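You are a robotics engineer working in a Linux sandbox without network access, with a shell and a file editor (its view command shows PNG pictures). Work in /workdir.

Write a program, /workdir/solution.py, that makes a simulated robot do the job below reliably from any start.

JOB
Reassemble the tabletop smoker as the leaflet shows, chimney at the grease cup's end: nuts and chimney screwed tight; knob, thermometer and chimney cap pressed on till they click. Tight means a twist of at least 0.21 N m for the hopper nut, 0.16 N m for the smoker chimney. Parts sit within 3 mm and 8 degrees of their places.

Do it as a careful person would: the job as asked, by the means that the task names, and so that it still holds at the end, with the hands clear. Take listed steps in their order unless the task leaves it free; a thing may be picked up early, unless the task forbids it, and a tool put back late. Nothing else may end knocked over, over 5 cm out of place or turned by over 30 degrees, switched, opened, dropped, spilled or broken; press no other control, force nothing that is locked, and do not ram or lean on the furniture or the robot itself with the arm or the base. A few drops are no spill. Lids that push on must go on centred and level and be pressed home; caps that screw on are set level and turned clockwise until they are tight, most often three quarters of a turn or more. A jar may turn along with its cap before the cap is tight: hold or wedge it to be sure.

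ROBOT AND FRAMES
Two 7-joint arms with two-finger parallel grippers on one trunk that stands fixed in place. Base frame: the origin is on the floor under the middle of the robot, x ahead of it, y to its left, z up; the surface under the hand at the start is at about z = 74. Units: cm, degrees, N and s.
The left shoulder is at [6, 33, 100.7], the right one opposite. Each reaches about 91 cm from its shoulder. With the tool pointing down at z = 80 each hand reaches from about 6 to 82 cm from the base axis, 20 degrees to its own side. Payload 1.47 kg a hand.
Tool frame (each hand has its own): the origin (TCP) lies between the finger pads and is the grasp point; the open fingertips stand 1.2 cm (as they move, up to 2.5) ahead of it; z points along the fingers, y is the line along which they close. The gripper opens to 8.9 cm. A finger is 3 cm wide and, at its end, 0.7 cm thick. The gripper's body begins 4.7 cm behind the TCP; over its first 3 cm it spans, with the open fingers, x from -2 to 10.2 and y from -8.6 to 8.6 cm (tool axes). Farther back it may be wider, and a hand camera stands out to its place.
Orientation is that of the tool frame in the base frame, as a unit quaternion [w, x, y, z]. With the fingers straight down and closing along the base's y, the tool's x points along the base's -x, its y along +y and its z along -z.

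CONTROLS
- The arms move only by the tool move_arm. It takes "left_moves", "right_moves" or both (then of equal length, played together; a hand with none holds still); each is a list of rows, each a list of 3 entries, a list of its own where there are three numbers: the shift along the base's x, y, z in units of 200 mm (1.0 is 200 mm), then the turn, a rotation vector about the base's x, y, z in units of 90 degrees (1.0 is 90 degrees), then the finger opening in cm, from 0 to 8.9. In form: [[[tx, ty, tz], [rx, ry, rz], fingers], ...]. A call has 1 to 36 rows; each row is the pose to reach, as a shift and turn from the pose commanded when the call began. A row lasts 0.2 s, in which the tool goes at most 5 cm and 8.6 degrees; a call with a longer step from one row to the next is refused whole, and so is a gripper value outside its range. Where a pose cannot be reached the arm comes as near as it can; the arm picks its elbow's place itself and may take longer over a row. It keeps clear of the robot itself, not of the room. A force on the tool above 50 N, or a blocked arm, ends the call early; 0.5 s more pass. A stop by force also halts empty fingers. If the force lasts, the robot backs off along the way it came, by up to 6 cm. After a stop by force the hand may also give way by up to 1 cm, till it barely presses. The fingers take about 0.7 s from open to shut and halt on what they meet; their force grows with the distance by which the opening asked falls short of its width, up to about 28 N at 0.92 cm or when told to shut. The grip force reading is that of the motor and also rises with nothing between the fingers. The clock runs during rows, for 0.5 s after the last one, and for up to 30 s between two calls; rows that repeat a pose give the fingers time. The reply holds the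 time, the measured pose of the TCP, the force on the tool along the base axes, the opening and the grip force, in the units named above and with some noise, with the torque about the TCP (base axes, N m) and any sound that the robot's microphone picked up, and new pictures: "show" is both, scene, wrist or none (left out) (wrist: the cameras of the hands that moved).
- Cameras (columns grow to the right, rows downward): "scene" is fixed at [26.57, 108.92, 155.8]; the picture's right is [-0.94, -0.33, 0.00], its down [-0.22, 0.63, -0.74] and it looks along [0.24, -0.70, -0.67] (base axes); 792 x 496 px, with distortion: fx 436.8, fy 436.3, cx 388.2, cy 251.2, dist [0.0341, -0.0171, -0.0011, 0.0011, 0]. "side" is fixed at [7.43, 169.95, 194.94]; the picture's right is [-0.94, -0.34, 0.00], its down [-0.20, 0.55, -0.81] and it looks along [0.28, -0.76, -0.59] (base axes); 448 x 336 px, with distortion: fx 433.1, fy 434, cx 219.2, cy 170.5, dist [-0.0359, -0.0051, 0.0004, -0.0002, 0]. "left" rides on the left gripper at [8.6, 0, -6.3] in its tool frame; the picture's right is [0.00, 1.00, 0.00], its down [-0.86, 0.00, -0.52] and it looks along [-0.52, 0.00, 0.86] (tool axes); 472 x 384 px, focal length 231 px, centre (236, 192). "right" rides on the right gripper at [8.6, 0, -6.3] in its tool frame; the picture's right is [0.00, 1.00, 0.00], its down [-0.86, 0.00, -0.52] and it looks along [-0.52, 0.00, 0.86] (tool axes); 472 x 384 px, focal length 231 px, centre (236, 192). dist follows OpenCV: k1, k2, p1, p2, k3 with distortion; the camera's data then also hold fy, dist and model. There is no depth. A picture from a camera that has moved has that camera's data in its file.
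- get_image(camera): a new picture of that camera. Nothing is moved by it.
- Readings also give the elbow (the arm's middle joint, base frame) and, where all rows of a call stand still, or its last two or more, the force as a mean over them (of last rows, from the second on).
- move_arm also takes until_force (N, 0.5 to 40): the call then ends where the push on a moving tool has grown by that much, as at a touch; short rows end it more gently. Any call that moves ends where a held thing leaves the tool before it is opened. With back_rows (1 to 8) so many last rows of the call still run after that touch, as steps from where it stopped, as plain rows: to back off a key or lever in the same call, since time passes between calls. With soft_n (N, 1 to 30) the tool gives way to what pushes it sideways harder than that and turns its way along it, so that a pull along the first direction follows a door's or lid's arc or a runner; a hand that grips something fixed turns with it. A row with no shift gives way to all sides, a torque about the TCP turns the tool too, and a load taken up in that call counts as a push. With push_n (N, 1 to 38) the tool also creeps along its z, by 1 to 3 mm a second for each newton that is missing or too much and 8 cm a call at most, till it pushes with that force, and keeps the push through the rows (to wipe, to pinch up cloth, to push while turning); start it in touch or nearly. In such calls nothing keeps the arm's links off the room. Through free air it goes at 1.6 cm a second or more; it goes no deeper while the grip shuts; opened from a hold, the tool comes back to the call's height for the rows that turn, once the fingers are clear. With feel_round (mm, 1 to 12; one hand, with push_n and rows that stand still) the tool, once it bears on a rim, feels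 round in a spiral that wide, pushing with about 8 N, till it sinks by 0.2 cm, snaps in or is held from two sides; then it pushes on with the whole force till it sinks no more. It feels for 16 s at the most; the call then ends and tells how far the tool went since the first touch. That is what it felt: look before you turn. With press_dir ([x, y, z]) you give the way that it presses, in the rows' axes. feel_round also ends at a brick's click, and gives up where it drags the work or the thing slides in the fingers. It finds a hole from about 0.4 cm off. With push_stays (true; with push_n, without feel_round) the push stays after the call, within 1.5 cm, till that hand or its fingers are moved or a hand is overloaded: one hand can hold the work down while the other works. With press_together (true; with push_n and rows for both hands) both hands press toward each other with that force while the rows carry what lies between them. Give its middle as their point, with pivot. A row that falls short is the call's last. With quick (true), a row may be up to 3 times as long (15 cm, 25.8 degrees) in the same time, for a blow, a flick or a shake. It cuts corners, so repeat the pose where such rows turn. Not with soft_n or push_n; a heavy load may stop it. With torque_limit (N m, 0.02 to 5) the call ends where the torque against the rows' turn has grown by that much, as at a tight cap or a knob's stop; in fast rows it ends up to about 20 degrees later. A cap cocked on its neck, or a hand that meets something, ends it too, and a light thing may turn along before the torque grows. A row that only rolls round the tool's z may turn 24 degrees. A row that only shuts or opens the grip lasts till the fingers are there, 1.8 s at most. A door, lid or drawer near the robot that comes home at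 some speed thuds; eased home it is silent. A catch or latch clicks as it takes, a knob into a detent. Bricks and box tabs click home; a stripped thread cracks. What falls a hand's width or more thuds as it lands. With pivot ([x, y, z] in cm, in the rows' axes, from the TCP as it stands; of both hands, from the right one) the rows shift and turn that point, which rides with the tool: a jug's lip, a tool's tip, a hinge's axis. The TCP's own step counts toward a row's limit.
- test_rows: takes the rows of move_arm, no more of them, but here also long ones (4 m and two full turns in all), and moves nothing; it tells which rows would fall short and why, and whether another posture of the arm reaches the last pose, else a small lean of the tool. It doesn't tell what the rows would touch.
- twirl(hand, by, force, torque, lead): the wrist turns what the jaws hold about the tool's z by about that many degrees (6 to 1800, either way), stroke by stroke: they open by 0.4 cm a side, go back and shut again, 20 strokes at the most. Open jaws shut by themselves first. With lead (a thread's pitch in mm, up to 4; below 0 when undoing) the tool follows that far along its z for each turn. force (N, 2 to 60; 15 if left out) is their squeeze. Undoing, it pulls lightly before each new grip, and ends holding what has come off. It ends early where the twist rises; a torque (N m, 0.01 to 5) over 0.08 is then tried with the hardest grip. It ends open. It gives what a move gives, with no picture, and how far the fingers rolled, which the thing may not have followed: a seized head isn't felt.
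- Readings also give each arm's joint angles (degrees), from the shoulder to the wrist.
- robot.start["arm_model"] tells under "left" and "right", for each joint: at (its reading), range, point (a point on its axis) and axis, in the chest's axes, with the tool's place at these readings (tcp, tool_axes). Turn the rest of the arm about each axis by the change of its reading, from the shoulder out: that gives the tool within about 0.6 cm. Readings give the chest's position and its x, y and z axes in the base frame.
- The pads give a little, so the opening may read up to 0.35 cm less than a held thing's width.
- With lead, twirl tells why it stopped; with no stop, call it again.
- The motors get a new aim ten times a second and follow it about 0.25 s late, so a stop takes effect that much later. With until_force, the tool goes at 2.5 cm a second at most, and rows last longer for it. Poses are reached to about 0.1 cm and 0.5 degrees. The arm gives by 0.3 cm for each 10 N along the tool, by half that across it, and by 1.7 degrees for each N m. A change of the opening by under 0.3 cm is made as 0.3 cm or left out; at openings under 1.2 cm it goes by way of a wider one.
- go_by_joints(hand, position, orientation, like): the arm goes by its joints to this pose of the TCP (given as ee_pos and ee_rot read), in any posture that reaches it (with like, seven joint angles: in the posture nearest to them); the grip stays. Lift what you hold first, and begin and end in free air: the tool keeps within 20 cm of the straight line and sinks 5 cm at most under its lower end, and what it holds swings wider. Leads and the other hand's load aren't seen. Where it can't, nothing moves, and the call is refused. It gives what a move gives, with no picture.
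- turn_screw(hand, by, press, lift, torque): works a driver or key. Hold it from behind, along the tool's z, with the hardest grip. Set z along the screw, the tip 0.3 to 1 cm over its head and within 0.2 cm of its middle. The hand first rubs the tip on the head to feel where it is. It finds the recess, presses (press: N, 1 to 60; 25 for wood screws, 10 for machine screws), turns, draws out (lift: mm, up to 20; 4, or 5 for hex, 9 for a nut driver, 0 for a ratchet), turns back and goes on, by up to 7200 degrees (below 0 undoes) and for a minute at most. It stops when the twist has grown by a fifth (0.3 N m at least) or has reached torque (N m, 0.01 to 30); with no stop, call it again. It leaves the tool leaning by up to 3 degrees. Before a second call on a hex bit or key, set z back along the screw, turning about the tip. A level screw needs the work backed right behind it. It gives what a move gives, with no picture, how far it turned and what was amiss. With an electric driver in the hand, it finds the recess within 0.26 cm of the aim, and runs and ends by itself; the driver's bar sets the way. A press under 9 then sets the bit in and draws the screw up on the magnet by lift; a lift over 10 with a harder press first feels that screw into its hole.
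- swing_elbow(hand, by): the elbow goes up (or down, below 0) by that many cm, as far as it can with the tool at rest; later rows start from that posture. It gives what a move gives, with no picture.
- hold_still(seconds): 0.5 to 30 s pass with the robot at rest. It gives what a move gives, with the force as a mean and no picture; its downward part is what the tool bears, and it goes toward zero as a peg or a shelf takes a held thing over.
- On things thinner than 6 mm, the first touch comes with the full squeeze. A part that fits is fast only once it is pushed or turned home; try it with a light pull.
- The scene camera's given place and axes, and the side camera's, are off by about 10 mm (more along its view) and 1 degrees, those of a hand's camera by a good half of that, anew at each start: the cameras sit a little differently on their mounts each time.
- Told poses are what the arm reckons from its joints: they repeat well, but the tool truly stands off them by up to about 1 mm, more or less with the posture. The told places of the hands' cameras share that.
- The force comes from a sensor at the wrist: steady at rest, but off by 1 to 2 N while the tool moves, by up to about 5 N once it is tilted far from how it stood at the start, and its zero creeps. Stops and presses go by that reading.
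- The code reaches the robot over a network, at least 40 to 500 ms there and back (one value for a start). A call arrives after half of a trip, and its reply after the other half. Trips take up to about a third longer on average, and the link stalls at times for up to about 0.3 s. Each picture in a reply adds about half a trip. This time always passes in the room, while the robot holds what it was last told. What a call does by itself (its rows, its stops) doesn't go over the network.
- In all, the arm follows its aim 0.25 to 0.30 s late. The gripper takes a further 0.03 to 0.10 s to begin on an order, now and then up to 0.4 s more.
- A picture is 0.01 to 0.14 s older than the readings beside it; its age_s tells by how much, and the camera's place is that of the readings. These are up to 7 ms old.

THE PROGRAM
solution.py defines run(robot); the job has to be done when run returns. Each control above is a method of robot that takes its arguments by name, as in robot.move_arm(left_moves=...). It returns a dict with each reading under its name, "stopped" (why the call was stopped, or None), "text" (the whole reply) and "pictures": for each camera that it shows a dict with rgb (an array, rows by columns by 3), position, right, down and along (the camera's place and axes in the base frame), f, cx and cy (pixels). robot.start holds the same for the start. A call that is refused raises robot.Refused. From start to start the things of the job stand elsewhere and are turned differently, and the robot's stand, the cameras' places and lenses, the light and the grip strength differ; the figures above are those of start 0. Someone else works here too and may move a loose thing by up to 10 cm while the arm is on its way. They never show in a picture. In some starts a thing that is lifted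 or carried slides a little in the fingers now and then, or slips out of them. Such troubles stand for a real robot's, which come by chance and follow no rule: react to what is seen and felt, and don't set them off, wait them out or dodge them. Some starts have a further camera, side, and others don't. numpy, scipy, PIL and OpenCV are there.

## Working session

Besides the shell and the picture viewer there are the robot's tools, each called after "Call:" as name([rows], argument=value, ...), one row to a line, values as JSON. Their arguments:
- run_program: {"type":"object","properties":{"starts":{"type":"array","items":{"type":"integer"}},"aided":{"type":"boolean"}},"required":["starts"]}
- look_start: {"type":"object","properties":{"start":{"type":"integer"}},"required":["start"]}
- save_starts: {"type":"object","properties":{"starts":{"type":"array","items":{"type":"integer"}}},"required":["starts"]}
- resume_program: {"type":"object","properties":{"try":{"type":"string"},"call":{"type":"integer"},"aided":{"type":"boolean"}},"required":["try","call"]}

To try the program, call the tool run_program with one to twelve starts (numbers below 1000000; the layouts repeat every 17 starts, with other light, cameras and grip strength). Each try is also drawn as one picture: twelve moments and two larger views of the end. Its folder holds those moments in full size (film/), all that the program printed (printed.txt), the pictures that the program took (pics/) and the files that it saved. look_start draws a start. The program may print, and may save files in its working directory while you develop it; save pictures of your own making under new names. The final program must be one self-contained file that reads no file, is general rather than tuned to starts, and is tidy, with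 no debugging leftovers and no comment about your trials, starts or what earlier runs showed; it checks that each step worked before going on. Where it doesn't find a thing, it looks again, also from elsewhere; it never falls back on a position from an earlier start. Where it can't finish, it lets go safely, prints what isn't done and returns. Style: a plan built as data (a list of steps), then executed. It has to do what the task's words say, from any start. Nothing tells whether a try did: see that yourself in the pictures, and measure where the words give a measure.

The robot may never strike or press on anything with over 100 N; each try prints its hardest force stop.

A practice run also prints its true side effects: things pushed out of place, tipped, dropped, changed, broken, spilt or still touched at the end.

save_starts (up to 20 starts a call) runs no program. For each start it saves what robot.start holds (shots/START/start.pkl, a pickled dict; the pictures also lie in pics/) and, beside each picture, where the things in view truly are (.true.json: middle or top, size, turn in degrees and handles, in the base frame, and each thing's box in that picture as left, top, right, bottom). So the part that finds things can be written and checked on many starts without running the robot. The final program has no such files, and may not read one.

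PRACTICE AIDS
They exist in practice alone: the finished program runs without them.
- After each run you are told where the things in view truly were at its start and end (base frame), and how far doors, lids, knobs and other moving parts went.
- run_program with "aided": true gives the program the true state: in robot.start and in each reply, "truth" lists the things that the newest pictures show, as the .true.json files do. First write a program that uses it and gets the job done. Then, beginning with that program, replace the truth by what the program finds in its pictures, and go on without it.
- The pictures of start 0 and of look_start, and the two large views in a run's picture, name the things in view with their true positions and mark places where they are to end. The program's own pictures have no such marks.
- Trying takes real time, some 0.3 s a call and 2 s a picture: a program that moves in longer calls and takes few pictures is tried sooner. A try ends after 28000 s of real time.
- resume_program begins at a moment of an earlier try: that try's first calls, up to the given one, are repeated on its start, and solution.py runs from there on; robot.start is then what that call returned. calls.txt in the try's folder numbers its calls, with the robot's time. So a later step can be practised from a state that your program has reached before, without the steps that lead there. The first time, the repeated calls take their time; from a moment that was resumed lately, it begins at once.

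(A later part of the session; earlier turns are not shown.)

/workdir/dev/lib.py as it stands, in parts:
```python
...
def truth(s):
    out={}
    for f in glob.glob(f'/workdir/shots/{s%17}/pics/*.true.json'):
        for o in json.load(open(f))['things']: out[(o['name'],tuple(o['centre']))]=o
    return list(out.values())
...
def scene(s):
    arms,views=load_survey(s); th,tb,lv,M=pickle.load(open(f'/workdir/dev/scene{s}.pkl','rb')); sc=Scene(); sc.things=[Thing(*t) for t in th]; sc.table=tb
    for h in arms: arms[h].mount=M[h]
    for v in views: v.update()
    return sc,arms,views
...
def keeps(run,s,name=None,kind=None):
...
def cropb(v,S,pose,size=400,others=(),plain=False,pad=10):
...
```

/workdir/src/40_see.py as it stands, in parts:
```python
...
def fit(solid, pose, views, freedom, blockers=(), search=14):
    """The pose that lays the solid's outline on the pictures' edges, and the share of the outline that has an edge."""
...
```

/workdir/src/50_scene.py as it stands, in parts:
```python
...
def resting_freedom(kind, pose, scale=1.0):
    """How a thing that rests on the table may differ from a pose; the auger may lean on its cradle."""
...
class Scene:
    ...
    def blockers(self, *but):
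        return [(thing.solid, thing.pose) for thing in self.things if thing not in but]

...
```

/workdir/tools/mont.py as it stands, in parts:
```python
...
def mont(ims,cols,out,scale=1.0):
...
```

```bash
cd /workdir; cat src/70_job.py dev/log.py dev/lib.py dev/det.py dev/plan.py dev/both.sh tools/tab.py tools/pfit.py; ls runs; ls runs/* | head -50
```

```text
# ---------------------------------------------------------------- the plan
# Each step seats a part on its host. `rise` is the height over the seat from which it goes straight down,
# `click` marks a press fit and `torque` (N m) a thread.

Step = namedtuple("Step", "kind host seat rise click torque", defaults=(False, 0.0))
PLAN = [
    Step("knob", "smoker", at(28.3, -7.3, 6.9), 2.0, click=True),
    Step("fan", "smoker", at(28.25, 8.25, 6.85), 2.2),
    Step("motor", "smoker", at(28.3, 0, 6.85), 2.0),
    Step("auger", "smoker", at(19.5, 0, 5.8), 3.0),
    Step("hopper", "smoker", at(19.5, 0, 6.95), 3.2),
    Step("nut", "smoker", at(19.5, 9.2, 14.15), 3.0, torque=0.3),
    Step("nut", "smoker", at(19.5, -9.2, 14.15), 3.0, torque=0.3),
    Step("guard", "hopper", at(z=6.15), 3.8),
    Step("cover", "hopper", at(z=8.6), 1.8),
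    Step("cup", "smoker", at(-16.8, 0, 2.7), 2.8),
    Step("pot", "smoker", at(z=2.9), 2.0),
    Step("plate", "pot", at(z=0.25), 4.2),
    Step("baffle", "smoker", at(z=2.9), 5.0),
    Step("pan", "smoker", at(z=9.4), 4.8),
    Step("grate", "smoker", at(6.4, 0, 11.6), 2.8),
    Step("grate", "smoker", at(-6.4, 0, 11.6), 2.8),
    Step("hood", "smoker", at(0, 0, 13.4, 180), 2.0),
    Step("thermometer", "hood", at(-8.8, 1.2, 4.16), 3.8, click=True),
    Step("chimney", "hood", at(9.2, -1.2, 6.7), 2.2, torque=0.24),
    Step("cap", "chimney", at(z=7.0), 2.2, click=True),
]

# Where the left arm's camera looks from: x, y, z, roll and pitch. The right arm's views mirror them.
FIRST_VIEWS = [(42, 62, 107, 130, 5), (42, 38, 107, 160, 20), (42, 12, 107, 90, 5), (60, 2, 109, 145, -8),
               (63, 18, 107, 230, -5), (72, 16, 107, 170, -22), (72, 36, 107, 190, -15), (66, 60, 107, 200, -15)]


def camera_at(x, y, z, roll, pitch):
    """The tool pose that puts the camera there; with a pitch it looks toward the bearing `roll`."""
    return frame([x, y, z], tool_axes(roll, pitch - CAMERA_PITCH) @ CAMERA[:3, :3]) @ inverse(CAMERA)


def turned_about(pose, point, angle):
    return at(*point, yaw=angle) @ at(*-point) @ pose


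class Job:
    def __init__(self, robot):
        self.robot, self.scene = robot, Scene()
        self.arms = [Arm(robot, side) for side in ("left", "right")]

    # ---- moving and looking

    def fly(self, arm, goal, opening=None, over=False):
        """Bring the hand to a pose, or with `over` as near above it as there is room."""
        for other in self.arms:
            if other is not arm and not other.parked:
                self.park(other)
        self.travel(arm, goal, opening, over)

    def travel(self, arm, goal, opening=None, over=False):
        step, angle = (4.0, 7.0) if arm.load else (6.0, 14.0)
        arm.opening = opening or arm.opening
        path = flight(arm, goal, Relief(self.scene.blockers(arm.load)), step, angle)
        if not arm.move(path[:-1] if over else path, None, 1.2 * step, 1.15 * angle, quick=not arm.load):
            raise Trouble(f"the {arm.side} hand was stopped on its way: {arm.reply['stopped']}")

    def park(self, arm):
        self.travel(arm, frame([32, arm.sign * 58, 104], tool_axes(180 + arm.sign * 20)))
        arm.parked = True

    def look(self, arm):
        arm.stay(2, show="wrist")
        return View(arm)

    def approach(self, arm, hover):
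        """Go to a pose by way of one that has the camera above it; gives the pictures from both."""
        aside = unit(hover[:3, 0] * [1, 1, 0])
        self.fly(arm, arm.within_reach(shifted(hover, 3 * UP - 6 * aside)), None if arm.load else WIDE, over=True)
        first = self.look(arm)
        self.travel(arm, hover)
        return [first, self.look(arm)]

    def sweep(self, places):
        views = []
        for arm in self.arms:
            for x, y, z, roll, pitch in places:
                self.fly(arm, arm.within_reach(camera_at(x, arm.sign * y, z, arm.sign * roll, pitch)), over=True)
                views.append(self.look(arm))
        return views

    def survey(self):
        views = self.sweep(FIRST_VIEWS)
        for arm in self.arms:
            own = [view for view in views if view.arm is arm]
            arm.mount = mount_from_features(own)
            for view in own:
                view.update()
            arm.wood = wood_tone(own)
        missing = self.scene.survey(views)
        self.scene.adjust(views, self.arms)
        LOG.note("missing", missing, "level %.2f" % self.scene.level, [(t.kind, round(t.score, 2)) for t in self.scene.things])
        LOG.keep("survey", self)

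    def relocate(self, thing, arm):
        """Find a thing that is not where it was."""
        middle, views = thing.middle, []
        roll = arm.middle_roll(thing.pose)
        for swing in (0, 70, -70):
            x, y, _ = middle - 6 * heading(roll + swing)
            self.fly(arm, arm.within_reach(camera_at(x, y, TABLE + 29, roll + swing, 12)), WIDE, over=True)
            views.append(self.look(arm))
        reach = 16 + thing.solid.radius
        found = self.scene.search([thing.kind], views, middle[:2] - reach, middle[:2] + reach, thing)
        LOG.note("relocate", thing.kind, [(t.score, t.pose[:3, 3] - thing.pose[:3, 3]) for t in found])
        if not found:
            raise Trouble(f"the {thing.kind} is not to be found")
        thing.pose = found[0].pose

    # ---- carrying

    def take(self, thing, move):
        """Grip a thing and lift it; tells whether it lay as expected."""
        arm, solid, blockers = move.arm, thing.solid, self.scene.blockers(thing)
        expected = grip_frame(thing) @ move.grip
        views = self.approach(arm, shifted(expected, HOVER * UP))
        LOG.keep("take", self, thing, views)
        old = thing.pose
        pose, _ = fit(solid, thing.pose, views, resting_freedom(thing.kind, thing.pose), blockers)
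        pose, edges = fit(solid, pose, views, np.c_[resting_freedom(thing.kind, pose, 0.5), spread((0, 0, 0.1))], blockers, 6)
        colour = colour_match(solid, pose, views, blockers)
        LOG.note("take", thing.kind, arm.side, "tilt %.0f cost %.1f" % (length(lean_of(expected)), move.cost), "edges %.2f colour %.2f" % (edges, colour),
                 "moved", (pose[:3, 3] - old[:3, 3]).round(2), "%.1f" % wrap(yaw_of(pose) - yaw_of(old)))
        if edges * (0.3 + 0.7 * colour) < 0.2:
            self.relocate(thing, arm)
            return False
        if not RESTS[thing.kind][0][1] and tilt_of(pose) < 20:
            pose = frame(pose[:3, 3], old[:3, :3])
        thing.pose = pose
        tool = grip_frame(thing) @ move.grip
        arm.move([shifted(tool, 3.5 * UP)], move.width + (LET_GO_BY if thing.fitted else OPEN_BY), rest=3)
        if not arm.move([tool], step=0.4, until_force=6):
            arm.move([shifted(arm.aim, HOVER * UP)])
            self.relocate(thing, arm)
            return False
        arm.move([tool], max(move.width - 1.3, 0))
        view = self.look(arm)
        thing.hold, thing.width, arm.load = inverse(move.grip) @ inverse(grip_frame(thing)) @ thing.pose, move.width, thing
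        LOG.keep("grip", self, thing, [view])
        LOG.note("gap %.2f of %.2f" % (arm.gap, move.width), "force", arm.force)
        thing.seen, _ = self.in_hand(arm, view)
        if abs(arm.gap - move.width + 0.15) > 0.45:
            self.let_go(arm, HOVER)
            self.relocate(thing, arm)
            return False
        thing.fitted = False
        if not arm.move([shifted(tool, 1.0 * UP), shifted(tool, 4 * UP)], step=1.0):
            raise Trouble(f"the {thing.kind} was not lifted: {arm.reply['stopped']}")
        return True

    def in_hand(self, arm, view):
        """How the held thing appears in the tool's frame."""
        thing = arm.load
        pose = view.tool @ thing.hold
        freedom = spread((0.25, 0.03, 0.25), (1, 3, 1), view.tool[:3, :3], pose[:3, 3] - carry(view.tool, 1.5 * UP))
        pose, edges = fit(thing.solid, pose, [view], freedom, self.scene.blockers(thing))
        change = inverse(view.tool) @ pose @ inverse(thing.hold)
        LOG.note("in hand", thing.kind, "edges %.2f" % edges, (carry(change, 1.5 * UP) - 1.5 * UP).round(2), turn_vector(change[:3, :3]).round(1))
        return inverse(view.tool) @ pose, edges

    def let_go(self, arm, rise):
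        thing = arm.load
        thing.pose = arm.pose @ thing.hold
        arm.stay(3, opening=max(arm.gap + 0.15, thing.width) + LET_GO_BY)
        arm.load = None
        arm.move([shifted(arm.aim, 2.5 * UP)], step=0.8)
        arm.move([arm.within_reach(shifted(arm.aim, (rise - 2.5) * UP))])

    def lower(self, arm, tool, force=4.0, beyond=0.35):
        """Go down to a pose until the load bears on something; gives how far above the pose that is."""
        height = arm.aim[2, 3] - tool[2, 3]
        heights = np.r_[np.arange(height, 0.4, -0.25), np.arange(min(height, 0.4), -beyond, -0.1)]
        arm.move([shifted(tool, h * UP) for h in heights], until_force=force)
        return arm.pose[2, 3] - tool[2, 3]

    def set_down(self, thing, move):
        """Put the held thing on the table."""
        arm = move.arm
        views = self.approach(arm, shifted(move.goal @ move.grip, 3 * UP))
        LOG.keep("down", self, thing, views)
        self.in_hand(arm, views[-1])
        short = self.lower(arm, move.goal @ move.grip)
        LOG.note("set down", thing.kind, "short %.2f" % short)
        self.let_go(arm, HOVER)
        thing.pose = shifted(thing.pose, -short * UP)

    def seat(self, thing, move, step, host):
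        """Put the held thing in its place on the host."""
        arm, place = move.arm, inverse(host.pose) @ move.goal @ move.grip
        views = self.approach(arm, shifted(host.pose @ place, step.rise * UP))
        LOG.keep("seat", self, thing, views, host)
        self.in_hand(arm, views[0])
        self.in_hand(arm, views[-1])
        blockers = self.scene.blockers(thing, host) + [(thing.solid, view.tool @ thing.hold) for view in views]
        pose, edges = fit(host.solid, host.pose, views, spread((0.12, 0.12, 0.1), (0, 0, 0.3)), blockers, 6)
        LOG.note("host", host.kind, "edges %.2f" % edges, ((pose @ place)[:3, 3] - (host.pose @ place)[:3, 3]).round(2), "yaw %.2f" % wrap(yaw_of(pose) - yaw_of(host.pose)))
        tool = pose @ place
        arm.move([shifted(tool, step.rise * UP)])
        short = self.lower(arm, tool)
        LOG.note("SEAT", thing.kind, "short %.2f" % short, arm.force, arm.reply["stopped"])
        if short > 0.3:
            arm.stay(2, push_n=25 if step.click else 8, feel_round=3, press_dir=[0, 0, -1])
            arm.resync()
            short = arm.pose[2, 3] - tool[2, 3]
            LOG.note("FEEL", thing.kind, "short %.2f" % short, (arm.pose[:2, 3] - tool[:2, 3]).round(2))
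        if step.click:
            arm.move([shifted(arm.aim, -2 * UP)], step=0.1, until_force=32)
            LOG.note("PRESS", thing.kind, "short %.2f" % (arm.pose[2, 3] - tool[2, 3]))
            arm.move([shifted(arm.pose, 0.05 * UP)])
        if step.torque:
            for _ in range(2):
                arm.read(self.robot.twirl(hand=arm.side, by=720, force=20, torque=step.torque, lead=1.25))
                arm.resync()
                LOG.note("TWIRL", thing.kind, "short %.2f" % (arm.pose[2, 3] - tool[2, 3]))
                if "tight" in arm.reply["text"] or "twist" in arm.reply["text"]:
                    break
        self.let_go(arm, HOVER)
        thing.pose, thing.fitted = pose @ inverse(host.pose) @ move.goal @ move.grip @ thing.hold, True
        arm.stay(3, opening=WIDE)
        views = [self.look(arm)]
        self.travel(arm, arm.within_reach(shifted(arm.aim, 2 * UP - 6 * unit(arm.aim[:3, 0] * [1, 1, 0]))), over=True)
        views.append(self.look(arm))
        LOG.keep("check", self, thing, views, host)
        found, edges = fit(thing.solid, thing.pose, views, spread((0.2, 0.2, 0.3), (2, 2, 2)), self.scene.blockers(thing))
        LOG.note("CHECK", thing.kind, "edges %.2f" % edges, (found[:3, 3] - thing.pose[:3, 3]).round(2), turn_vector(found[:3, :3] @ thing.pose[:3, :3].T).round(1))
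        thing.pose = thing.pose @ inverse(pose) @ host.pose if False else thing.pose

    def install(self, step):
        host = self.scene.all(step.host)[0]
        loose = [thing for thing in self.scene.all(step.kind) if not thing.fitted]
        if not loose:
            raise Trouble(f"the {step.kind} was not found")
        thing = loose[0]
        goals = [host.pose @ step.seat @ at(yaw=a) for a in range(0, 360, RESTS[step.kind][0][1] or 20)]
        for _ in range(6):
            router = Router(self.scene, self.arms, thing)
            if thing.kind == "chimney" and tilt_of(thing.pose) > 60:
                move, last = router.next_move([spot @ at(yaw=a) for spot in router.spots(UPRIGHT) for a in range(0, 360, 30)], HOVER)[0], False
            else:
                move, last = router.next_move(goals, step.rise, (0, 45, 90) if step.torque else (0,))
            if not self.take(thing, move):
                continue
            if last:
                return self.seat(thing, move, step, host)
            self.set_down(thing, move)
        raise Trouble(f"the {step.kind} did not get to its place")


def run(robot):
    job = Job(robot)
    job.survey()
    for step in PLAN:
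        try:
            job.install(step)
        except Trouble as trouble:
            print(trouble)
            LOG.note("TROUBLE", trouble)
            for arm in job.arms:
                if arm.load:
                    job.let_go(arm, HOVER)
    for arm in job.arms:
        job.park(arm)


# ---- development only
import pickle as _pk, time as _time, sys as _sys
class _Log:
    def __init__(s,r):
        s._r=r; s.start=r.start; s.Refused=r.Refused; s._f=open('log.pkl','wb'); s._t=open('log.txt','w'); s._n=0; s._dump('start',{},r.start); s._t0=_time.time()
    def _dump(s,name,k,d):
        e=dict(d); e['pictures']={c:{**p,'rgb':cv2.imencode('.png',p['rgb'])[1]} for c,p in d.get('pictures',{}).items() if s._n<45}
        _pk.dump((name,k,e),s._f); s._f.flush()
    def note(s,*a):
        s._t.write('# '+' '.join(str(x) for x in a)+'\n'); s._t.flush()
    def keep(s,name,job,thing=None,views=(),host=None):
        T=job.scene.things
        _pk.dump(('keep',name,dict(n=s._n,things=[(t.kind,t.pose,t.fitted) for t in T],thing=T.index(thing) if thing in T else None,host=T.index(host) if host in T else None,hold=getattr(thing,'hold',None),
          table=job.scene.table,level=job.scene.level,arms={a.side:(a.mount,a.wood) for a in job.arms},views=[(v.arm.side,v.tool,v.gap,v.told,v.focal,v.centre,cv2.imencode('.png',v.rgb)[1]) for v in views])),s._f); s._f.flush()
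    def __getattr__(s,name):
        def call(**k):
            s._n+=1
            try: d=getattr(s._r,name)(**k)
            except s.Refused as e:
                s._t.write(f'{s._n} {name} REFUSED {e}\n'); _pk.dump((name,k,str(e)),s._f); raise
            s._dump(name,k,d)
            h=k.get('hand') or k.get('camera') or ('left' if 'left_moves' in k else 'right' if 'right_moves' in k else '')
            o='right' if h=='left' else 'left' if h else 'zzz'
            txt=' | '.join(l.replace(h+'_','') for l in d['text'].split('\n') if not l.startswith((o+'_',o+' joints','chest',h+' joints',h+'_elbow',h+'_ee_rot')))
            kk={a:(len(b) if a.endswith('moves') else b) for a,b in k.items()}
            s._t.write(f'{s._n} [{_time.time()-s._t0:.0f}] {name} {kk} {txt}\n'); s._t.flush()
            return d
        return call
_run=run
def run(robot):
    global LOG
    LOG=_Log(robot); c=_time.process_time()
    np.set_printoptions(suppress=True,linewidth=200)
    try: _run(LOG)
    finally: print('real %.0f cpu %.0f'%(_time.time()-LOG._t0,_time.process_time()-c))
import glob,time,pickle
for f in sorted(glob.glob('/workdir/src/[0-8]*.py')): exec(compile(open(f).read(),f,'exec'))
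from tools.logs import read,decode,survey
from tools.mont import mont
import json
def truth(s):
    out={}
    for f in glob.glob(f'/workdir/shots/{s%17}/pics/*.true.json'):
        for o in json.load(open(f))['things']: out[(o['name'],tuple(o['centre']))]=o
    return list(out.values())
KIND={'pellet auger':'auger','auger motor':'motor','draft fan':'fan','small pellet hopper':'hopper','hopper guard':'guard','hopper cover':'cover','fire pot':'pot','burn plate':'plate','heat baffle':'baffle','small drip pan':'pan','half grate':'grate','grease cup':'cup','smoker hood':'hood','control knob':'knob','hopper nut':'nut'}
class FakeRobot:
    def __init__(s,d): s.start=d
def load_survey(s,path=None):
    L=read(path or survey(s)[0]); rb=FakeRobot(L[0][2]); arms={h:Arm(rb,h) for h in('left','right')}; views=[]
    for n,k,d in L:
        for h in arms:
            if h in d['pictures']: arms[h].read(decode(d)); views.append(View(arms[h]))
    try: M=pickle.load(open('/workdir/dev/mounts.pkl','rb'))
    except: M={}
    for h,a in arms.items():
        vs=[v for v in views if v.arm is a]
        if (s,h) not in M: M[s,h]=mount_from_features(vs); pickle.dump(M,open('/workdir/dev/mounts.pkl','wb'))
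        a.mount=M[s,h]
        for v in vs: v.update()
        a.wood=wood_tone(vs)
    return arms,views
def draw(v,things,z=1,box=None,gamma=.75,sp=None):
    lo,hi=(np.array([0,0]),np.array([472,384])) if box is None else box
    im=cv2.resize((255*(v.rgb[lo[1]:hi[1],lo[0]:hi[0],::-1]/255.)**gamma).astype(np.uint8),None,fx=z,fy=z,interpolation=cv2.INTER_CUBIC)
    for k,(S,pose) in enumerate(things):
        P,D=S.outline_points(carry(inverse(pose),v.eye),sp or length(v.eye-pose[:3,3])/60/z)
        if not len(P): continue
        P=carry(pose,P); P=P[v.shows(P,[t for j,t in enumerate(things) if j!=k])]
        for p in (v.pixels(P)-lo+.5)*z-.5: cv2.circle(im,tuple(np.round(p).astype(int).tolist()),0,(0,255,0),-1)
    return im
def crop(v,S,pose,size=160,others=()):
    uv=v.pixels(carry(pose,S.vertices)); lo=np.maximum(uv.min(0)-8,0).astype(int); hi=np.minimum(uv.max(0)+8,[472,384]).astype(int)
    if (hi-lo).min()<8: return np.zeros((8,8,3),np.uint8)
    return draw(v,[(S,pose),*others],size/(hi-lo).max(),(lo,hi))
def scene(s):
    arms,views=load_survey(s); th,tb,lv,M=pickle.load(open(f'/workdir/dev/scene{s}.pkl','rb')); sc=Scene(); sc.things=[Thing(*t) for t in th]; sc.table=tb
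    for h in arms: arms[h].mount=M[h]
    for v in views: v.update()
    return sc,arms,views
class _A: pass
class Keep: pass
def keeps(run,s,name=None,kind=None):
    out=[]
    for n,k,d in read(glob.glob(f'/workdir/runs/{run}_start{s}*')[0] if not glob.glob(f'/workdir/runs/{run}_start{s}') else f'/workdir/runs/{run}_start{s}'):
        if n!='keep' or (name and k not in name.split(',')): continue
        if kind and (d['thing'] is None or d['things'][d['thing']][0]!=kind): continue
        K=Keep(); K.name=k; K.n=d['n']; K.s=s; K.hold=d['hold']; sc=K.scene=Scene(); sc.table=d['table']; sc.level=d['level']
        for kd,p,f in d['things']: t=Thing(kd,p); t.fitted=f; sc.things.append(t)
        K.thing=None if d['thing'] is None else sc.things[d['thing']]; K.host=None if d['host'] is None else sc.things[d['host']]
        K.arms={}
        for h,(m,w) in d['arms'].items(): a=K.arms[h]=_A(); a.mount=m; a.wood=w; a.side=h
        K.views=[]
        for h,tool,gap,told,f,c,png in d['views']:
            v=View.__new__(View); v.arm=K.arms[h]; v.tool=tool; v.gap=gap; v.told=told; v.focal=f; v.centre=c; v.rgb=cv2.imdecode(png,1); v.update(); K.views.append(v)
        out.append(K)
    return out
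def cropb(v,S,pose,size=400,others=(),plain=False,pad=10):
    uv=v.pixels(carry(pose,S.vertices)); lo=np.maximum(uv.min(0)-pad,0).astype(int); hi=np.minimum(uv.max(0)+pad,[472,384]).astype(int)
    if (hi-lo).min()<8: return np.zeros((8,8,3),np.uint8)
    z=size/(hi-lo).max(); im=draw(v,[],z,(lo,hi),gamma=.65)
    if not plain:
        for S2,p2 in [(S,pose),*others]:
            P,_=S2.outline_points(carry(inverse(p2),v.eye),length(v.eye-pose[:3,3])/231*7/z); P=carry(p2,P); P=P[v.shows(P)]
            for p in (v.pixels(P)-lo+.5)*z-.5: cv2.rectangle(im,tuple(np.floor(p).astype(int).tolist()),tuple((np.floor(p)+1).astype(int).tolist()),(0,255,0),-1)
    return im
from dev.lib import *
import sys
def do(s,path=None):
    t=time.time(); arms,views=load_survey(s,path); sc=Scene(); miss=sc.survey(views); t1=time.time(); m0=[a.mount.copy() for a in arms.values()]
    sc.adjust(views,list(arms.values()))
    errs=[]
    for o in truth(s):
        k=KIND[o['name']]; ts=sc.all(k)
        if not ts: continue
        th=min(ts,key=lambda t:length(t.middle[:2]-o['centre'][:2])); e=th.middle[:2]-o['centre'][:2]; per=RESTS[k][0][1]
        ey=wrap(yaw_of(th.pose)-o['yaw'],180) if per else 0
        errs.append((k,e,ey))
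    good=np.array([e for k,e,y in errs if length(e)<.25])
    sm=sc.all('smoker')[0].pose
    print(s,'%.0f+%.0fs'%(t1-t,time.time()-t1),miss or '','lvl %.2f'%sc.level,'bias',good.mean(0).round(2),'sd',good.std(0).round(2),'BAD',[(k,e.round(1).tolist(),round(y)) for k,e,y in errs if length(e)>.25 or abs(y)>2],
      'weak',[(t.kind,round(t.score,2),round(t.rival,2)) for t in sc.things if t.score<.3 or (t.rival>.75*t.score and t.kind not in('nut','grate'))])
    if '-v' in sys.argv: print('    smoker',sm[:2,3].round(2),round(yaw_of(sm),2),' '.join('%s %s%s'%(k,((sc.all(k)[0].middle if k!='leaflet' else sc.all(k)[0].pose[:,3])[:2]-sm[:2,3]).round(1),round(yaw_of(sc.all(k)[0].pose)) if k=='leaflet' else 'L' if tilt_of(sc.all(k)[0].pose)>40 else '') for k in('thermometer','chimney','cap','leaflet') if sc.all(k)),(sc.table.min(0)-sm[:2,3]).round(),(sc.table.max(0)-sm[:2,3]).round())
    pickle.dump(([(t.kind,t.pose) for t in sc.things],sc.table,sc.level,{h:a.mount for h,a in arms.items()}),open(f'/workdir/dev/scene{s}.pkl','wb'))
    return sc,arms,views
if __name__=='__main__':
    for s in [int(a) for a in sys.argv[1:] if a[0]!='-']: do(s)
from dev.lib import *
import sys
SEATS=[("knob",at(28.3,-7.3,6.9),2),("fan",at(28.25,8.25,6.85),2),("motor",at(28.3,0,6.85),2),("auger",at(19.5,0,5.8),3),("hopper",at(19.5,0,6.85),3.5),("nut",at(19.5,9.2,14.05),3),("nut",at(19.5,-9.2,14.05),3),("guard",at(19.5,0,13),4),("cover",at(19.5,0,15.45),2),("cup",at(-16.8,0,2.7),3),("pot",at(0,0,2.9),2),("plate",at(0,0,3.15),4.5),("baffle",at(0,0,2.9),5),("pan",at(0,0,9.4),5),("grate",at(6.4,0,11.6),3),("grate",at(-6.4,0,11.6),3),("hood",at(0,0,13.4,180),2),("thermometer",at(8.8,-1.2,17.56),4),("chimney",at(-9.2,1.2,20.1),2.5),("cap",at(-9.2,1.2,27.1),2.5)]
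def do(s):
    sc,arms,views=scene(s); arms=list(arms.values()); sm=sc.all('smoker')[0].pose; out=[]; t=time.time()
    if not sc.all('leaflet'): sc.things.append(Thing('leaflet',at(sm[0,3]+23,sm[1,3]-9,TABLE)))
    for kind,seat,rise in SEATS:
        c=[t for t in sc.all(kind) if not t.fitted]
        if not c: out.append(kind+':MISSING'); continue
        th=c[0]; per=RESTS[kind][0][1] or 20; goals=[sm@seat@at(yaw=a) for a in range(0,360,per)]; txt=kind+':'
        for hop in range(4):
            r=Router(sc,arms,th)
            try:
                if tilt_of(th.pose)>60 and kind=='chimney': m,fin=r.next_move([p@at(yaw=a) for p in r.spots(UPRIGHT) for a in range(0,360,30)],HOVER); fin=False
                else: m,fin=r.next_move(goals,rise,(0,45,90) if kind in('nut','chimney') else (0,))
            except Trouble: txt+='FAIL'; th.pose=goals[0]; break
            tl=length(lean_of(grip_frame(th)@m.grip)); txt+='%s%s(%.0f)'%(m.arm.side[0],'%.0f'%tl if tl>1 else '',m.cost); th.pose=m.goal
            if fin: break
        th.fitted=True
        if len(txt)>len(kind)+5 or m.cost>5: out.append(txt)
    print(s,'%.0fs'%(time.time()-t),' '.join(out))
for s in sys.argv[1:]: do(int(s))
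export OMP_NUM_THREADS=1 OPENBLAS_NUM_THREADS=1
(python -m $@ 1 2 3 4 5 6 7 8 > /tmp/a.txt 2>&1 & python -m $@ 9 10 11 12 13 14 15 16 > /tmp/b.txt 2>&1; wait); cat /tmp/a.txt /tmp/b.txt
import sys,glob,re,collections
run=sys.argv[1]; key=sys.argv[2]; D=collections.defaultdict(list)
for f in sorted(glob.glob(f'/workdir/runs/{run}_start*/log.txt'),key=lambda f:int(re.search(r'start(\d+)',f)[1])):
    s=re.search(r'start(\d+)',f)[1]; kind=None
    for l in open(f):
        m=re.match(r'# take (\w+)',l)
        if m: kind=m[1]
        m=re.search(key,l)
        if m: D[kind].append((s+':' if '-s' in sys.argv else '')+'/'.join(re.sub(r'\s+',' ',g or '').strip() for g in m.groups()))
for k,v in D.items(): print(k,' | '.join(v))
import numpy as np, cv2
exec(open('/workdir/src/00_head.py').read()); exec(open('/workdir/src/10_mesh.py').read())
from tools.meas import *
from tools.cal import fmask
FM=fmask()
def measure(v,P,D,rng):
    uv=v.proj(P); t=unit(v.proj(P+.05*D)-uv); n=np.c_[-t[:,1],t[:,0]]
    s=np.arange(-rng-1,rng+1.01,.5)
    if not hasattr(v,'im'): v.im=(v.rgb/255.).astype(np.float32)**.8
    prof=0
    for k in(-1,0,1):
        g=(uv[:,None]+s[None,:,None]*n[:,None]+k*t[:,None]).astype(np.float32)
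        prof=prof+cv2.remap(v.im,g[...,0],g[...,1],cv2.INTER_CUBIC,borderMode=cv2.BORDER_REPLICATE)/3
    m=np.linalg.norm(prof[:,2:]-prof[:,:-2],axis=2); s=s[1:-1]
    pk=(m[:,1:-1]>=m[:,2:])&(m[:,1:-1]>m[:,:-2])
    sc=np.sqrt(m[:,1:-1])*pk*np.exp(-.5*(s[1:-1]/(rng*.6))**2); i=sc.argmax(1)+1; r=np.arange(len(i))
    a,b,c=m[r,i-1],m[r,i],m[r,i+1]; off=s[i]+.25*(a-c)/np.minimum(a-2*b+c,-1e-6)
    ui=np.round(uv).astype(int); ok=(ui[:,0]>3)&(ui[:,0]<468)&(ui[:,1]>3)&(ui[:,1]<380)&((P-v.T)@v.R[:,2]>3)
    ok[ok]=FM[ui[ok,1],ui[ok,0]]>0
    w=ok*(sc.max(1)>0)*b**2/(b**2+.04**2)
    return uv+off[:,None]*n,n,w
def pfit(build,par,pose,views,fixed=(),ranges=(5,4,3,2,2,1.5,1.5),free6=(0,1,5),spacing=.25,occ=None,prior=.5,show=None,zoom=2,cols=5,size=None):
    names=[k for k in par if k not in fixed]; par=dict(par); par0=dict(par)
    for rng in ranges:
        S=Solid(build(**par)); dV=[]
        for k in names:
            dV.append((np.concatenate([r.reshape(-1,3) for c,r in build(**{**par,k:par[k]+.01})])-S.vertices)/.01)
        Js=[];rs=[];ws=[]
        for v in views:
            eye=carry(inverse(pose),v.T); a,b,t=S.contour(eye,spacing); t=t[:,None]
            P=carry(pose,S.vertices[a]*(1-t)+S.vertices[b]*t); D=unit(S.vertices[b]-S.vertices[a])@pose[:3,:3].T
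            q,n,w=measure(v,P,D,rng); uv=v.proj(P)
            G=np.stack([((v.proj(P+.01*e)-uv)*n).sum(1)/.01 for e in np.eye(3)],1)
            J=np.c_[G,np.radians(np.cross(P-pose[:3,3],G))][:,list(free6)]
            J=np.c_[J,np.array([(((d[a]*(1-t)+d[b]*t)@pose[:3,:3].T)*G).sum(1) for d in dV]).reshape(len(dV),len(P)).T]
            Js.append(J); rs.append(((q-uv)*n).sum(1)); ws.append(w)
        J=np.concatenate(Js); r=np.concatenate(rs); w=np.concatenate(ws); x=np.zeros(J.shape[1]); nf=len(free6)
        pr=np.r_[np.full(nf,.01),np.full(len(names),1/prior**2*3)]; x0=np.r_[np.zeros(nf),[par0[k]-par[k] for k in names]]
        for it in range(6):
            W=w/(1+((r-J@x)/(rng*.3))**2); H=J.T@(J*W[:,None])+np.diag(pr); x=np.linalg.solve(H,J.T@(W*r)+pr*x0)
        ch=np.zeros(6); ch[list(free6)]=x[:nf]; pose=nudged(pose,ch)
        for k,d in zip(names,x[nf:]): par[k]+=d
    sd=np.sqrt(np.diag(np.linalg.inv(H)))[nf:]
    print('pose',pose[:3,3].round(2),round(yaw_of(pose),1),'tilt',round(tilt_of(pose),1),'rms',np.sqrt((W*(r-J@x)**2).sum()/W.sum()).round(2),' '.join('%s=%.2f%s'%(k,par[k],'?' if s>.03 else '') for k,s in zip(names,sd)))
    ims=[]; S=Solid(build(**par))
    for v in views:
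        P,D=S.outline_points(carry(inverse(pose),v.T),spacing*.7); uv=v.proj(carry(pose,P))
        lo=np.maximum(uv.min(0)-8,0).astype(int); hi=np.minimum(uv.max(0)+8,[472,384]).astype(int)
        if (hi-lo).min()<8: continue
        z=zoom if size is None else size/(hi-lo).max()
        im=cv2.resize((255*(v.rgb[lo[1]:hi[1],lo[0]:hi[0],::-1]/255.)**.7).astype(np.uint8),None,fx=z,fy=z,interpolation=cv2.INTER_CUBIC)
        for p in (uv-lo+.5)*z-.5: cv2.circle(im,tuple(np.round(p).astype(int).tolist()),0,(0,255,0),-1)
        ims.append(im)
    return par,pose,ims
002_start0
003_start0
004_start0
005_start0
006_start0
006_start8
007_start0
008_start0
008_start17
009_start1
009_start2
009_start3
009_start4
010_start10
010_start11
010_start12
010_start13
010_start14
010_start15
010_start16
010_start5
010_start6
010_start7
010_start8
010_start9
011_start0
011_start1
011_start2
012_start0
012_start1
012_start10
012_start4
012_start5
012_start9
runs/002_start0:
calls.txt
film
film.png
pics
printed.txt
shots.pkl
solution.py

runs/003_start0:
calls.txt
film
film.png
pics
printed.txt
solution.py

runs/004_start0:
calls.txt
film
film.png
pics
printed.txt
shots.pkl
solution.py

runs/005_start0:
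calls.txt
film
film.png
pics
printed.txt
solution.py

runs/006_start0:
calls.txt
film
film.png
pics
printed.txt
shots.pkl
solution.py

runs/006_start8:
calls.txt
film
film.png
pics
printed.txt
shots.pkl
```

View /workdir/runs/012_start10/film.png

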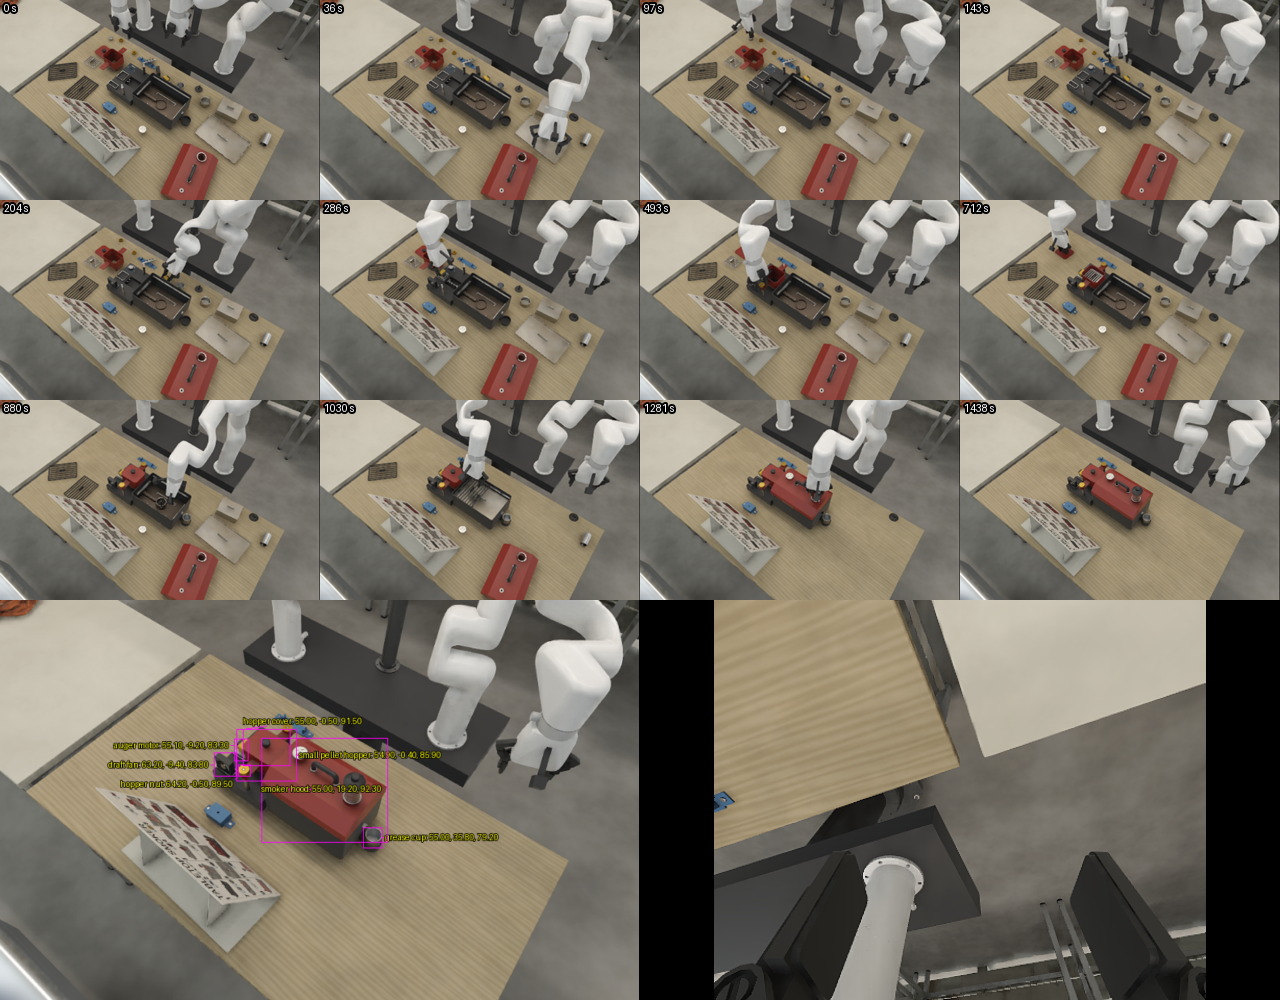

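```bash
cd /workdir; cat tools/mont.py tools/logs.py; ls runs/012_start10 runs/012_start10/film; du -sh runs; df -h . | tail -1; grep -n "twirl" runs/012_start10/log.txt | cut -c1-900 | head -8
```

```text
import cv2,numpy as np,sys
def mont(ims,cols,out,scale=1.0):
    ims=[cv2.imread(i) if isinstance(i,str) else i for i in ims]
    if scale!=1: ims=[cv2.resize(i,None,fx=scale,fy=scale,interpolation=cv2.INTER_CUBIC if scale>1 else cv2.INTER_AREA) for i in ims]
    h=max(i.shape[0] for i in ims); w=max(i.shape[1] for i in ims)
    rows=(len(ims)+cols-1)//cols
    M=np.zeros((rows*h,cols*w,3),np.uint8)
    for k,i in enumerate(ims):
        if i.ndim==2: i=cv2.cvtColor(i,cv2.COLOR_GRAY2BGR)
        M[(k//cols)*h:(k//cols)*h+i.shape[0],(k%cols)*w:(k%cols)*w+i.shape[1]]=i
    cv2.imwrite(out,M)
if __name__=='__main__':
    mont(sys.argv[4:],int(sys.argv[2]),sys.argv[1],float(sys.argv[3]))
import pickle, cv2, glob, json, numpy as np
def read(path):
    out=[]
    with open(path if path.endswith('.pkl') else path+'/log.pkl','rb') as f:
        while True:
            try: n,k,d=pickle.load(f)
            except (EOFError,pickle.UnpicklingError): break
            out.append((n,k,d))
    return out
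def decode(d):
    d=dict(d); d['pictures']={c:{**p,'rgb':cv2.imdecode(p['rgb'],1)} for c,p in d['pictures'].items()}; return d
def survey(s):
    return glob.glob(f'/workdir/runs/009_start{s}') + glob.glob(f'/workdir/runs/01[01]_start{s}')
def truth(s):
    out={}
    for f in glob.glob(f'/workdir/shots/{s%17}/**/*.true.json',recursive=True):
        t=json.load(open(f))
        for o in (t if isinstance(t,list) else t.get('things',t)): out[(o['name'],tuple(o.get('middle',o.get('top'))))]=o
    return list(out.values())
runs/012_start10:
calls.txt
film
film.png
log.pkl
log.txt
pics
printed.txt
solution.py

runs/012_start10/film:
00_0s.png
01_36s.png
02_97s.png
03_143s.png
04_204s.png
05_286s.png
06_493s.png
07_712s.png
08_880s.png
09_1030s.png
10_1281s.png
11_1438s.png
940M	runs
/dev/vda        252G  2.4G   79G   3% /
220:168 [685] twirl {'hand': 'right', 'by': 720, 'force': 20, 'torque': 0.3, 'lead': 1.25} time_s: 441.9 | ee_pos: [64.1, -0.79, 91.45] | wrist_force: [-0.1, 0.1, 0.1] | mean force: [-0.33, 0.03, -0.09] | wrist_torque: [-0.02, -0.01, 0.0] | opening: 4.21 | gripper_force: 0.0 | joint angles: [27.9, 35.4, -1.5, 78.3, 9.4, 59.2, 130.3] | fingers rolled: 720.0 | strokes: 5
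222:169 [771] twirl {'hand': 'right', 'by': 720, 'force': 20, 'torque': 0.3, 'lead': 1.25} time_s: 493.0 | ee_pos: [64.12, -0.82, 91.23] | wrist_force: [-0.4, 0.0, -0.2] | mean force: [-0.44, 0.0, -0.15] | wrist_torque: [0.01, -0.06, -0.01] | opening: 4.21 | gripper_force: 0.1 | joint angles: [32.6, 36.0, -8.2, 78.0, 14.1, 59.9, 127.6] | fingers rolled: 720.0 | strokes: 5
256:193 [948] twirl {'hand': 'right', 'by': 720, 'force': 20, 'torque': 0.3, 'lead': 1.25} time_s: 593.0 | ee_pos: [45.79, -0.6, 91.55] | wrist_force: [-0.1, -0.1, -0.4] | mean force: [-0.15, 0.02, -0.39] | wrist_torque: [0.0, -0.02, 0.02] | opening: 4.21 | gripper_force: 0.2 | joint angles: [66.4, 12.0, -29.0, 112.7, 7.3, 56.3, 145.4] | fingers rolled: 720.0 | strokes: 5
258:194 [1022] twirl {'hand': 'right', 'by': 720, 'force': 20, 'torque': 0.3, 'lead': 1.25} time_s: 642.1 | ee_pos: [45.77, -0.56, 91.42] | wrist_force: [-0.2, -0.2, -0.5] | mean force: [-0.23, -0.02, -0.59] | wrist_torque: [0.03, -0.05, 0.02] | opening: 4.23 | gripper_force: 0.0 | joint angles: [43.5, 10.8, -4.5, 112.9, 0.7, 55.7, 150.6] | fingers rolled: 720.0 | strokes: 5
658:489 [2134] twirl {'hand': 'left', 'by': 720, 'force': 20, 'torque': 0.24, 'lead': 1.25} time_s: 1323.3 | ee_pos: [55.96, 28.13, 100.05] | wrist_force: [0.5, 0.5, 0.0] | mean force: [0.31, 0.41, -0.24] | wrist_torque: [-0.09, 0.07, -0.01] | opening: 5.36 | gripper_force: 0.1 | joint angles: [10.2, 4.6, -4.8, 106.0, 0.3, 68.8, -146.3] | fingers rolled: 720.0 | strokes: 5
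660:490 [2224] twirl {'hand': 'left', 'by': 720, 'force': 20, 'torque': 0.24, 'lead': 1.25} time_s: 1359.7 | ee_pos: [56.04, 28.24, 99.88] | wrist_force: [0.3, 0.1, 0.1] | mean force: [0.26, 0.37, 0.22] | wrist_torque: [-0.03, 0.05, -0.01] | opening: 5.31 | gripper_force: 0.1 | joint angles: [6.7, 5.2, -1.3, 105.5, 0.2, 69.3, -77.3] | fingers rolled: 320.0 | strokes: 4 | stopped: the twist at the wrist rose to the torque asked for
```

```bash
cd /workdir; cat > dev/t.py <<'E'
from dev.lib import *
import sys
kind=sys.argv[1]; names=sys.argv[2]; plain='-p' in sys.argv
ims=[]
for s in (0,1,4,5,9,10):
    for K in keeps('012',s,names,kind):
        S=K.thing.solid
        pose=K.thing.pose
        if K.name=='take':
            pose,e=fit(S,pose,K.views,resting_freedom(kind,pose),K.scene.blockers(K.thing))
        if K.name in('grip','seat'): pose=K.views[-1].tool@K.hold
        for v in K.views[-2:] if K.name!='seat' else K.views[-1:]:
            ims.append(cropb(v,S,pose,250,plain=plain))
mont(ims[:18],6,'v/a.png')
E
python -m dev.t fan take,grip -p
```

```text
(no output)
```

View /workdir/v/a.png

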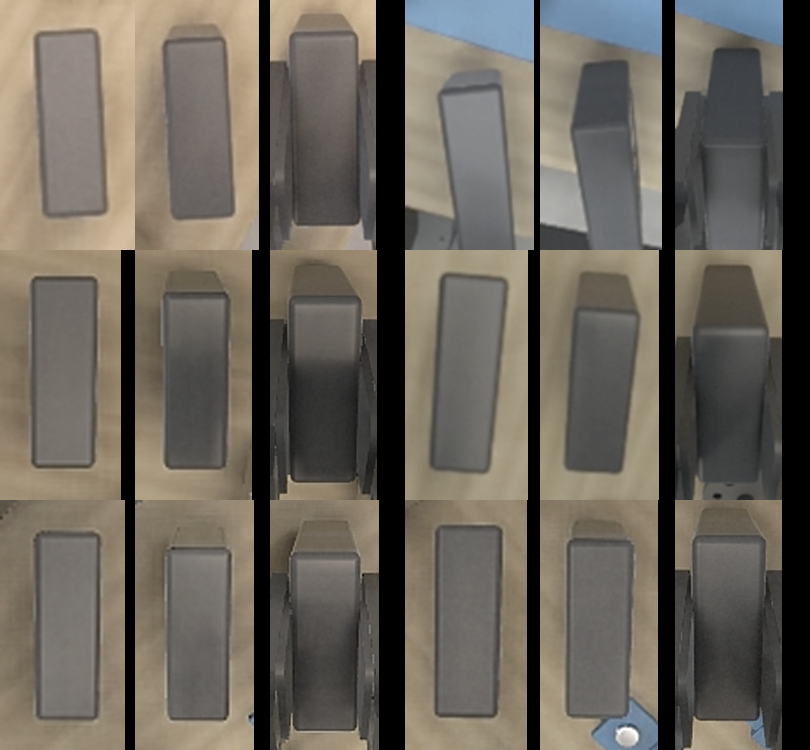

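```bash
cd /workdir; python tools/tab.py 012 '# SEAT \w+ short (\S+)' -s; echo; python tools/tab.py 012 '# FEEL \w+ short (\S+) (.*)' -s; python - <<'E'
from dev.lib import *
for o in truth(0): print(o['name'],o['centre'],o.get('size'),o.get('yaw'),{k:v for k,v in o.items() if k not in('name','centre','size','yaw','box')})
E
```

```text
knob 0:0.82 | 1:0.16 | 4:0.20 | 5:0.35 | 9:0.16 | 10:0.14
motor 0:1.23 | 1:0.04 | 4:0.66 | 5:0.41 | 9:-0.01 | 10:0.10
hopper 0:2.12 | 4:0.29 | 5:0.47 | 9:2.22 | 10:0.35
nut 0:2.77 | 1:0.97 | 1:2.08 | 4:0.99 | 4:1.06 | 5:1.02 | 5:1.13 | 9:1.10 | 9:1.17 | 10:0.74 | 10:0.95
guard 0:4.75 | 1:0.03 | 4:0.10 | 5:0.64 | 9:0.96 | 10:0.05
cover 0:1.67 | 1:-0.02 | 4:0.00 | 9:1.23 | 10:0.05
cup 0:1.93 | 1:0.03 | 4:0.06 | 5:0.23 | 9:0.03 | 10:0.07
pot 0:-0.44 | 1:0.05 | 4:0.04 | 9:-0.03 | 10:0.07
plate 0:-0.01 | 1:-0.01 | 4:0.12 | 5:-0.32 | 9:0.00 | 10:0.06
baffle 0:0.65 | 1:0.01 | 4:-0.05 | 5:-0.01 | 9:-0.05 | 10:-0.06
pan 0:3.97 | 1:0.21 | 4:-0.00 | 5:0.18 | 9:0.03 | 10:0.04
grate 0:2.17 | 0:1.94 | 1:0.05 | 4:0.08 | 4:0.05 | 5:0.04 | 9:0.03 | 9:-0.05 | 10:0.19 | 10:0.04
hood 0:1.74 | 1:1.70 | 4:-0.35 | 9:-0.09 | 10:-0.30
chimney 0:0.93 | 1:0.69 | 9:0.60 | 10:0.64
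cap 0:1.69 | 1:-0.33 | 9:1.37 | 10:0.54
fan 1:1.25 | 4:0.97 | 5:1.13 | 9:-0.03 | 10:1.24
auger 1:-0.04 | 4:0.02 | 5:1.33 | 9:0.02 | 10:0.03
thermometer 10:1.68

knob 0:-0.01/[-0.77 0.42] | 5:-0.07/[-0.1 -0.07]
motor 0:1.22/[-0.32 -0.02] | 4:-0.14/[-0.19 -0.06] | 5:0.46/[-0.17 0.1 ]
hopper 0:0.88/[-0.12 -0.08] | 5:-0.15/[-0. -0.28] | 9:-0.40/[ 0.01 -0.3 ] | 10:0.08/[-0.07 -0.03]
nut 0:2.30/[0.17 0.85] | 1:0.95/[-0.09 0.02] | 1:1.10/[0. 0.15] | 4:0.84/[-0.03 0.19] | 4:1.03/[-0.06 0.03] | 5:0.98/[-0.08 -0.01] | 5:0.93/[0.04 0.18] | 9:1.06/[0.03 0.15] | 9:1.14/[-0.04 -0.06] | 10:0.52/[0.05 0.06] | 10:0.83/[0.02 0.05]
guard 0:4.55/[0.55 0.09] | 5:0.37/[ 0.23 -0.32] | 9:0.57/[-0.09 -0.52]
cover 0:1.46/[-0.01 0.13] | 9:0.22/[-0.13 -0.66]
cup 0:1.92/[-0.03 0.3 ]
baffle 0:0.33/[-0.48 0.03]
pan 0:2.41/[0.03 0.02]
grate 0:1.20/[-0.65 0.1 ] | 0:1.43/[-0.24 -0.18]
hood 0:0.95/[-0.37 0.47] | 1:0.11/[0.17 0.1 ]
chimney 0:0.55/[-0.41 -0.29] | 1:0.17/[0.06 0.04] | 9:0.39/[-0.24 -0.2 ] | 10:0.40/[0.02 0.15]
cap 0:-0.01/[-0.08 0.35] | 9:0.28/[-0.3 -0.11] | 10:0.11/[0.18 0.38]
fan 1:1.27/[-0.27 -0.36] | 4:-0.14/[-0.35 -0.21] | 5:0.09/[-0.04 0.09] | 10:0.04/[ 0.01 -0.46]
auger 5:0.70/[-0.04 -0.12]
thermometer 10:0.04/[ 0.07 -0.02]
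pellet auger [47.4, -35.0, 75.2] [9.9, 2.5, 2.5] 153.0 {'tilt': 0, 'foot_top_z': [74.0, 76.5]}
auger motor [38.9, 5.6, 76.3] [4.6, 5.0, 4.6] -162.0 {'tilt': 0, 'foot_top_z': [74.0, 78.6]}
draft fan [34.5, 31.6, 76.8] [5.6, 2.0, 5.6] -61.0 {'tilt': 0, 'foot_top_z': [74.0, 79.6]}
small pellet hopper [55.1, -21.6, 78.5] [11.0, 21.6, 9.1] -97.0 {'tilt': 0, 'foot_top_z': [74.0, 83.1]}
hopper guard [60.6, -43.6, 75.2] [9.4, 7.4, 2.4] 112.0 {'tilt': 0, 'foot_top_z': [74.0, 76.4]}
hopper cover [40.2, -46.1, 75.5] [11.2, 9.2, 3.1] 168.0 {'tilt': 0, 'foot_top_z': [74.0, 77.1]}
fire pot [35.1, 40.3, 75.8] [5.6, 5.6, 3.6] -143.0 {'tilt': 0, 'foot_top_z': [74.0, 77.6]}
burn plate [37.4, 24.5, 76.0] [4.9, 4.9, 4.0] -95.0 {'tilt': 0, 'foot_top_z': [74.0, 78.0]}
heat baffle [36.5, 51.9, 77.1] [12.0, 10.0, 6.3] -176.0 {'tilt': 0, 'foot_top_z': [74.0, 80.3]}
small drip pan [53.0, 56.6, 74.9] [25.3, 15.6, 1.9] -86.0 {'tilt': 0, 'foot_top_z': [74.0, 75.9]}
half grate [78.4, -22.4, 75.2] [12.6, 17.5, 2.4] -89.0 {'tilt': 0, 'foot_top_z': [74.0, 76.4]}
half grate [84.3, -40.6, 75.2] [12.6, 17.5, 2.4] -60.0 {'tilt': 0, 'foot_top_z': [74.0, 76.4]}
grease cup [43.5, 14.3, 76.4] [4.4, 4.4, 4.8] 67.0 {'tilt': 0, 'foot_top_z': [74.0, 78.8]}
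smoker hood [87.6, 59.6, 79.5] [26.6, 18.6, 10.9] 59.0 {'tilt': 0, 'foot_top_z': [74.0, 84.9], 'handles': [[87.6, 59.6, 84.0]]}
control knob [51.9, -45.6, 74.9] [3.0, 3.0, 1.8] 175.0 {'tilt': 0, 'foot_top_z': [74.0, 75.8]}
hopper nut [38.8, -26.6, 74.7] [2.9, 2.9, 1.5] -100.0 {'tilt': 0, 'foot_top_z': [74.0, 75.5]}
```

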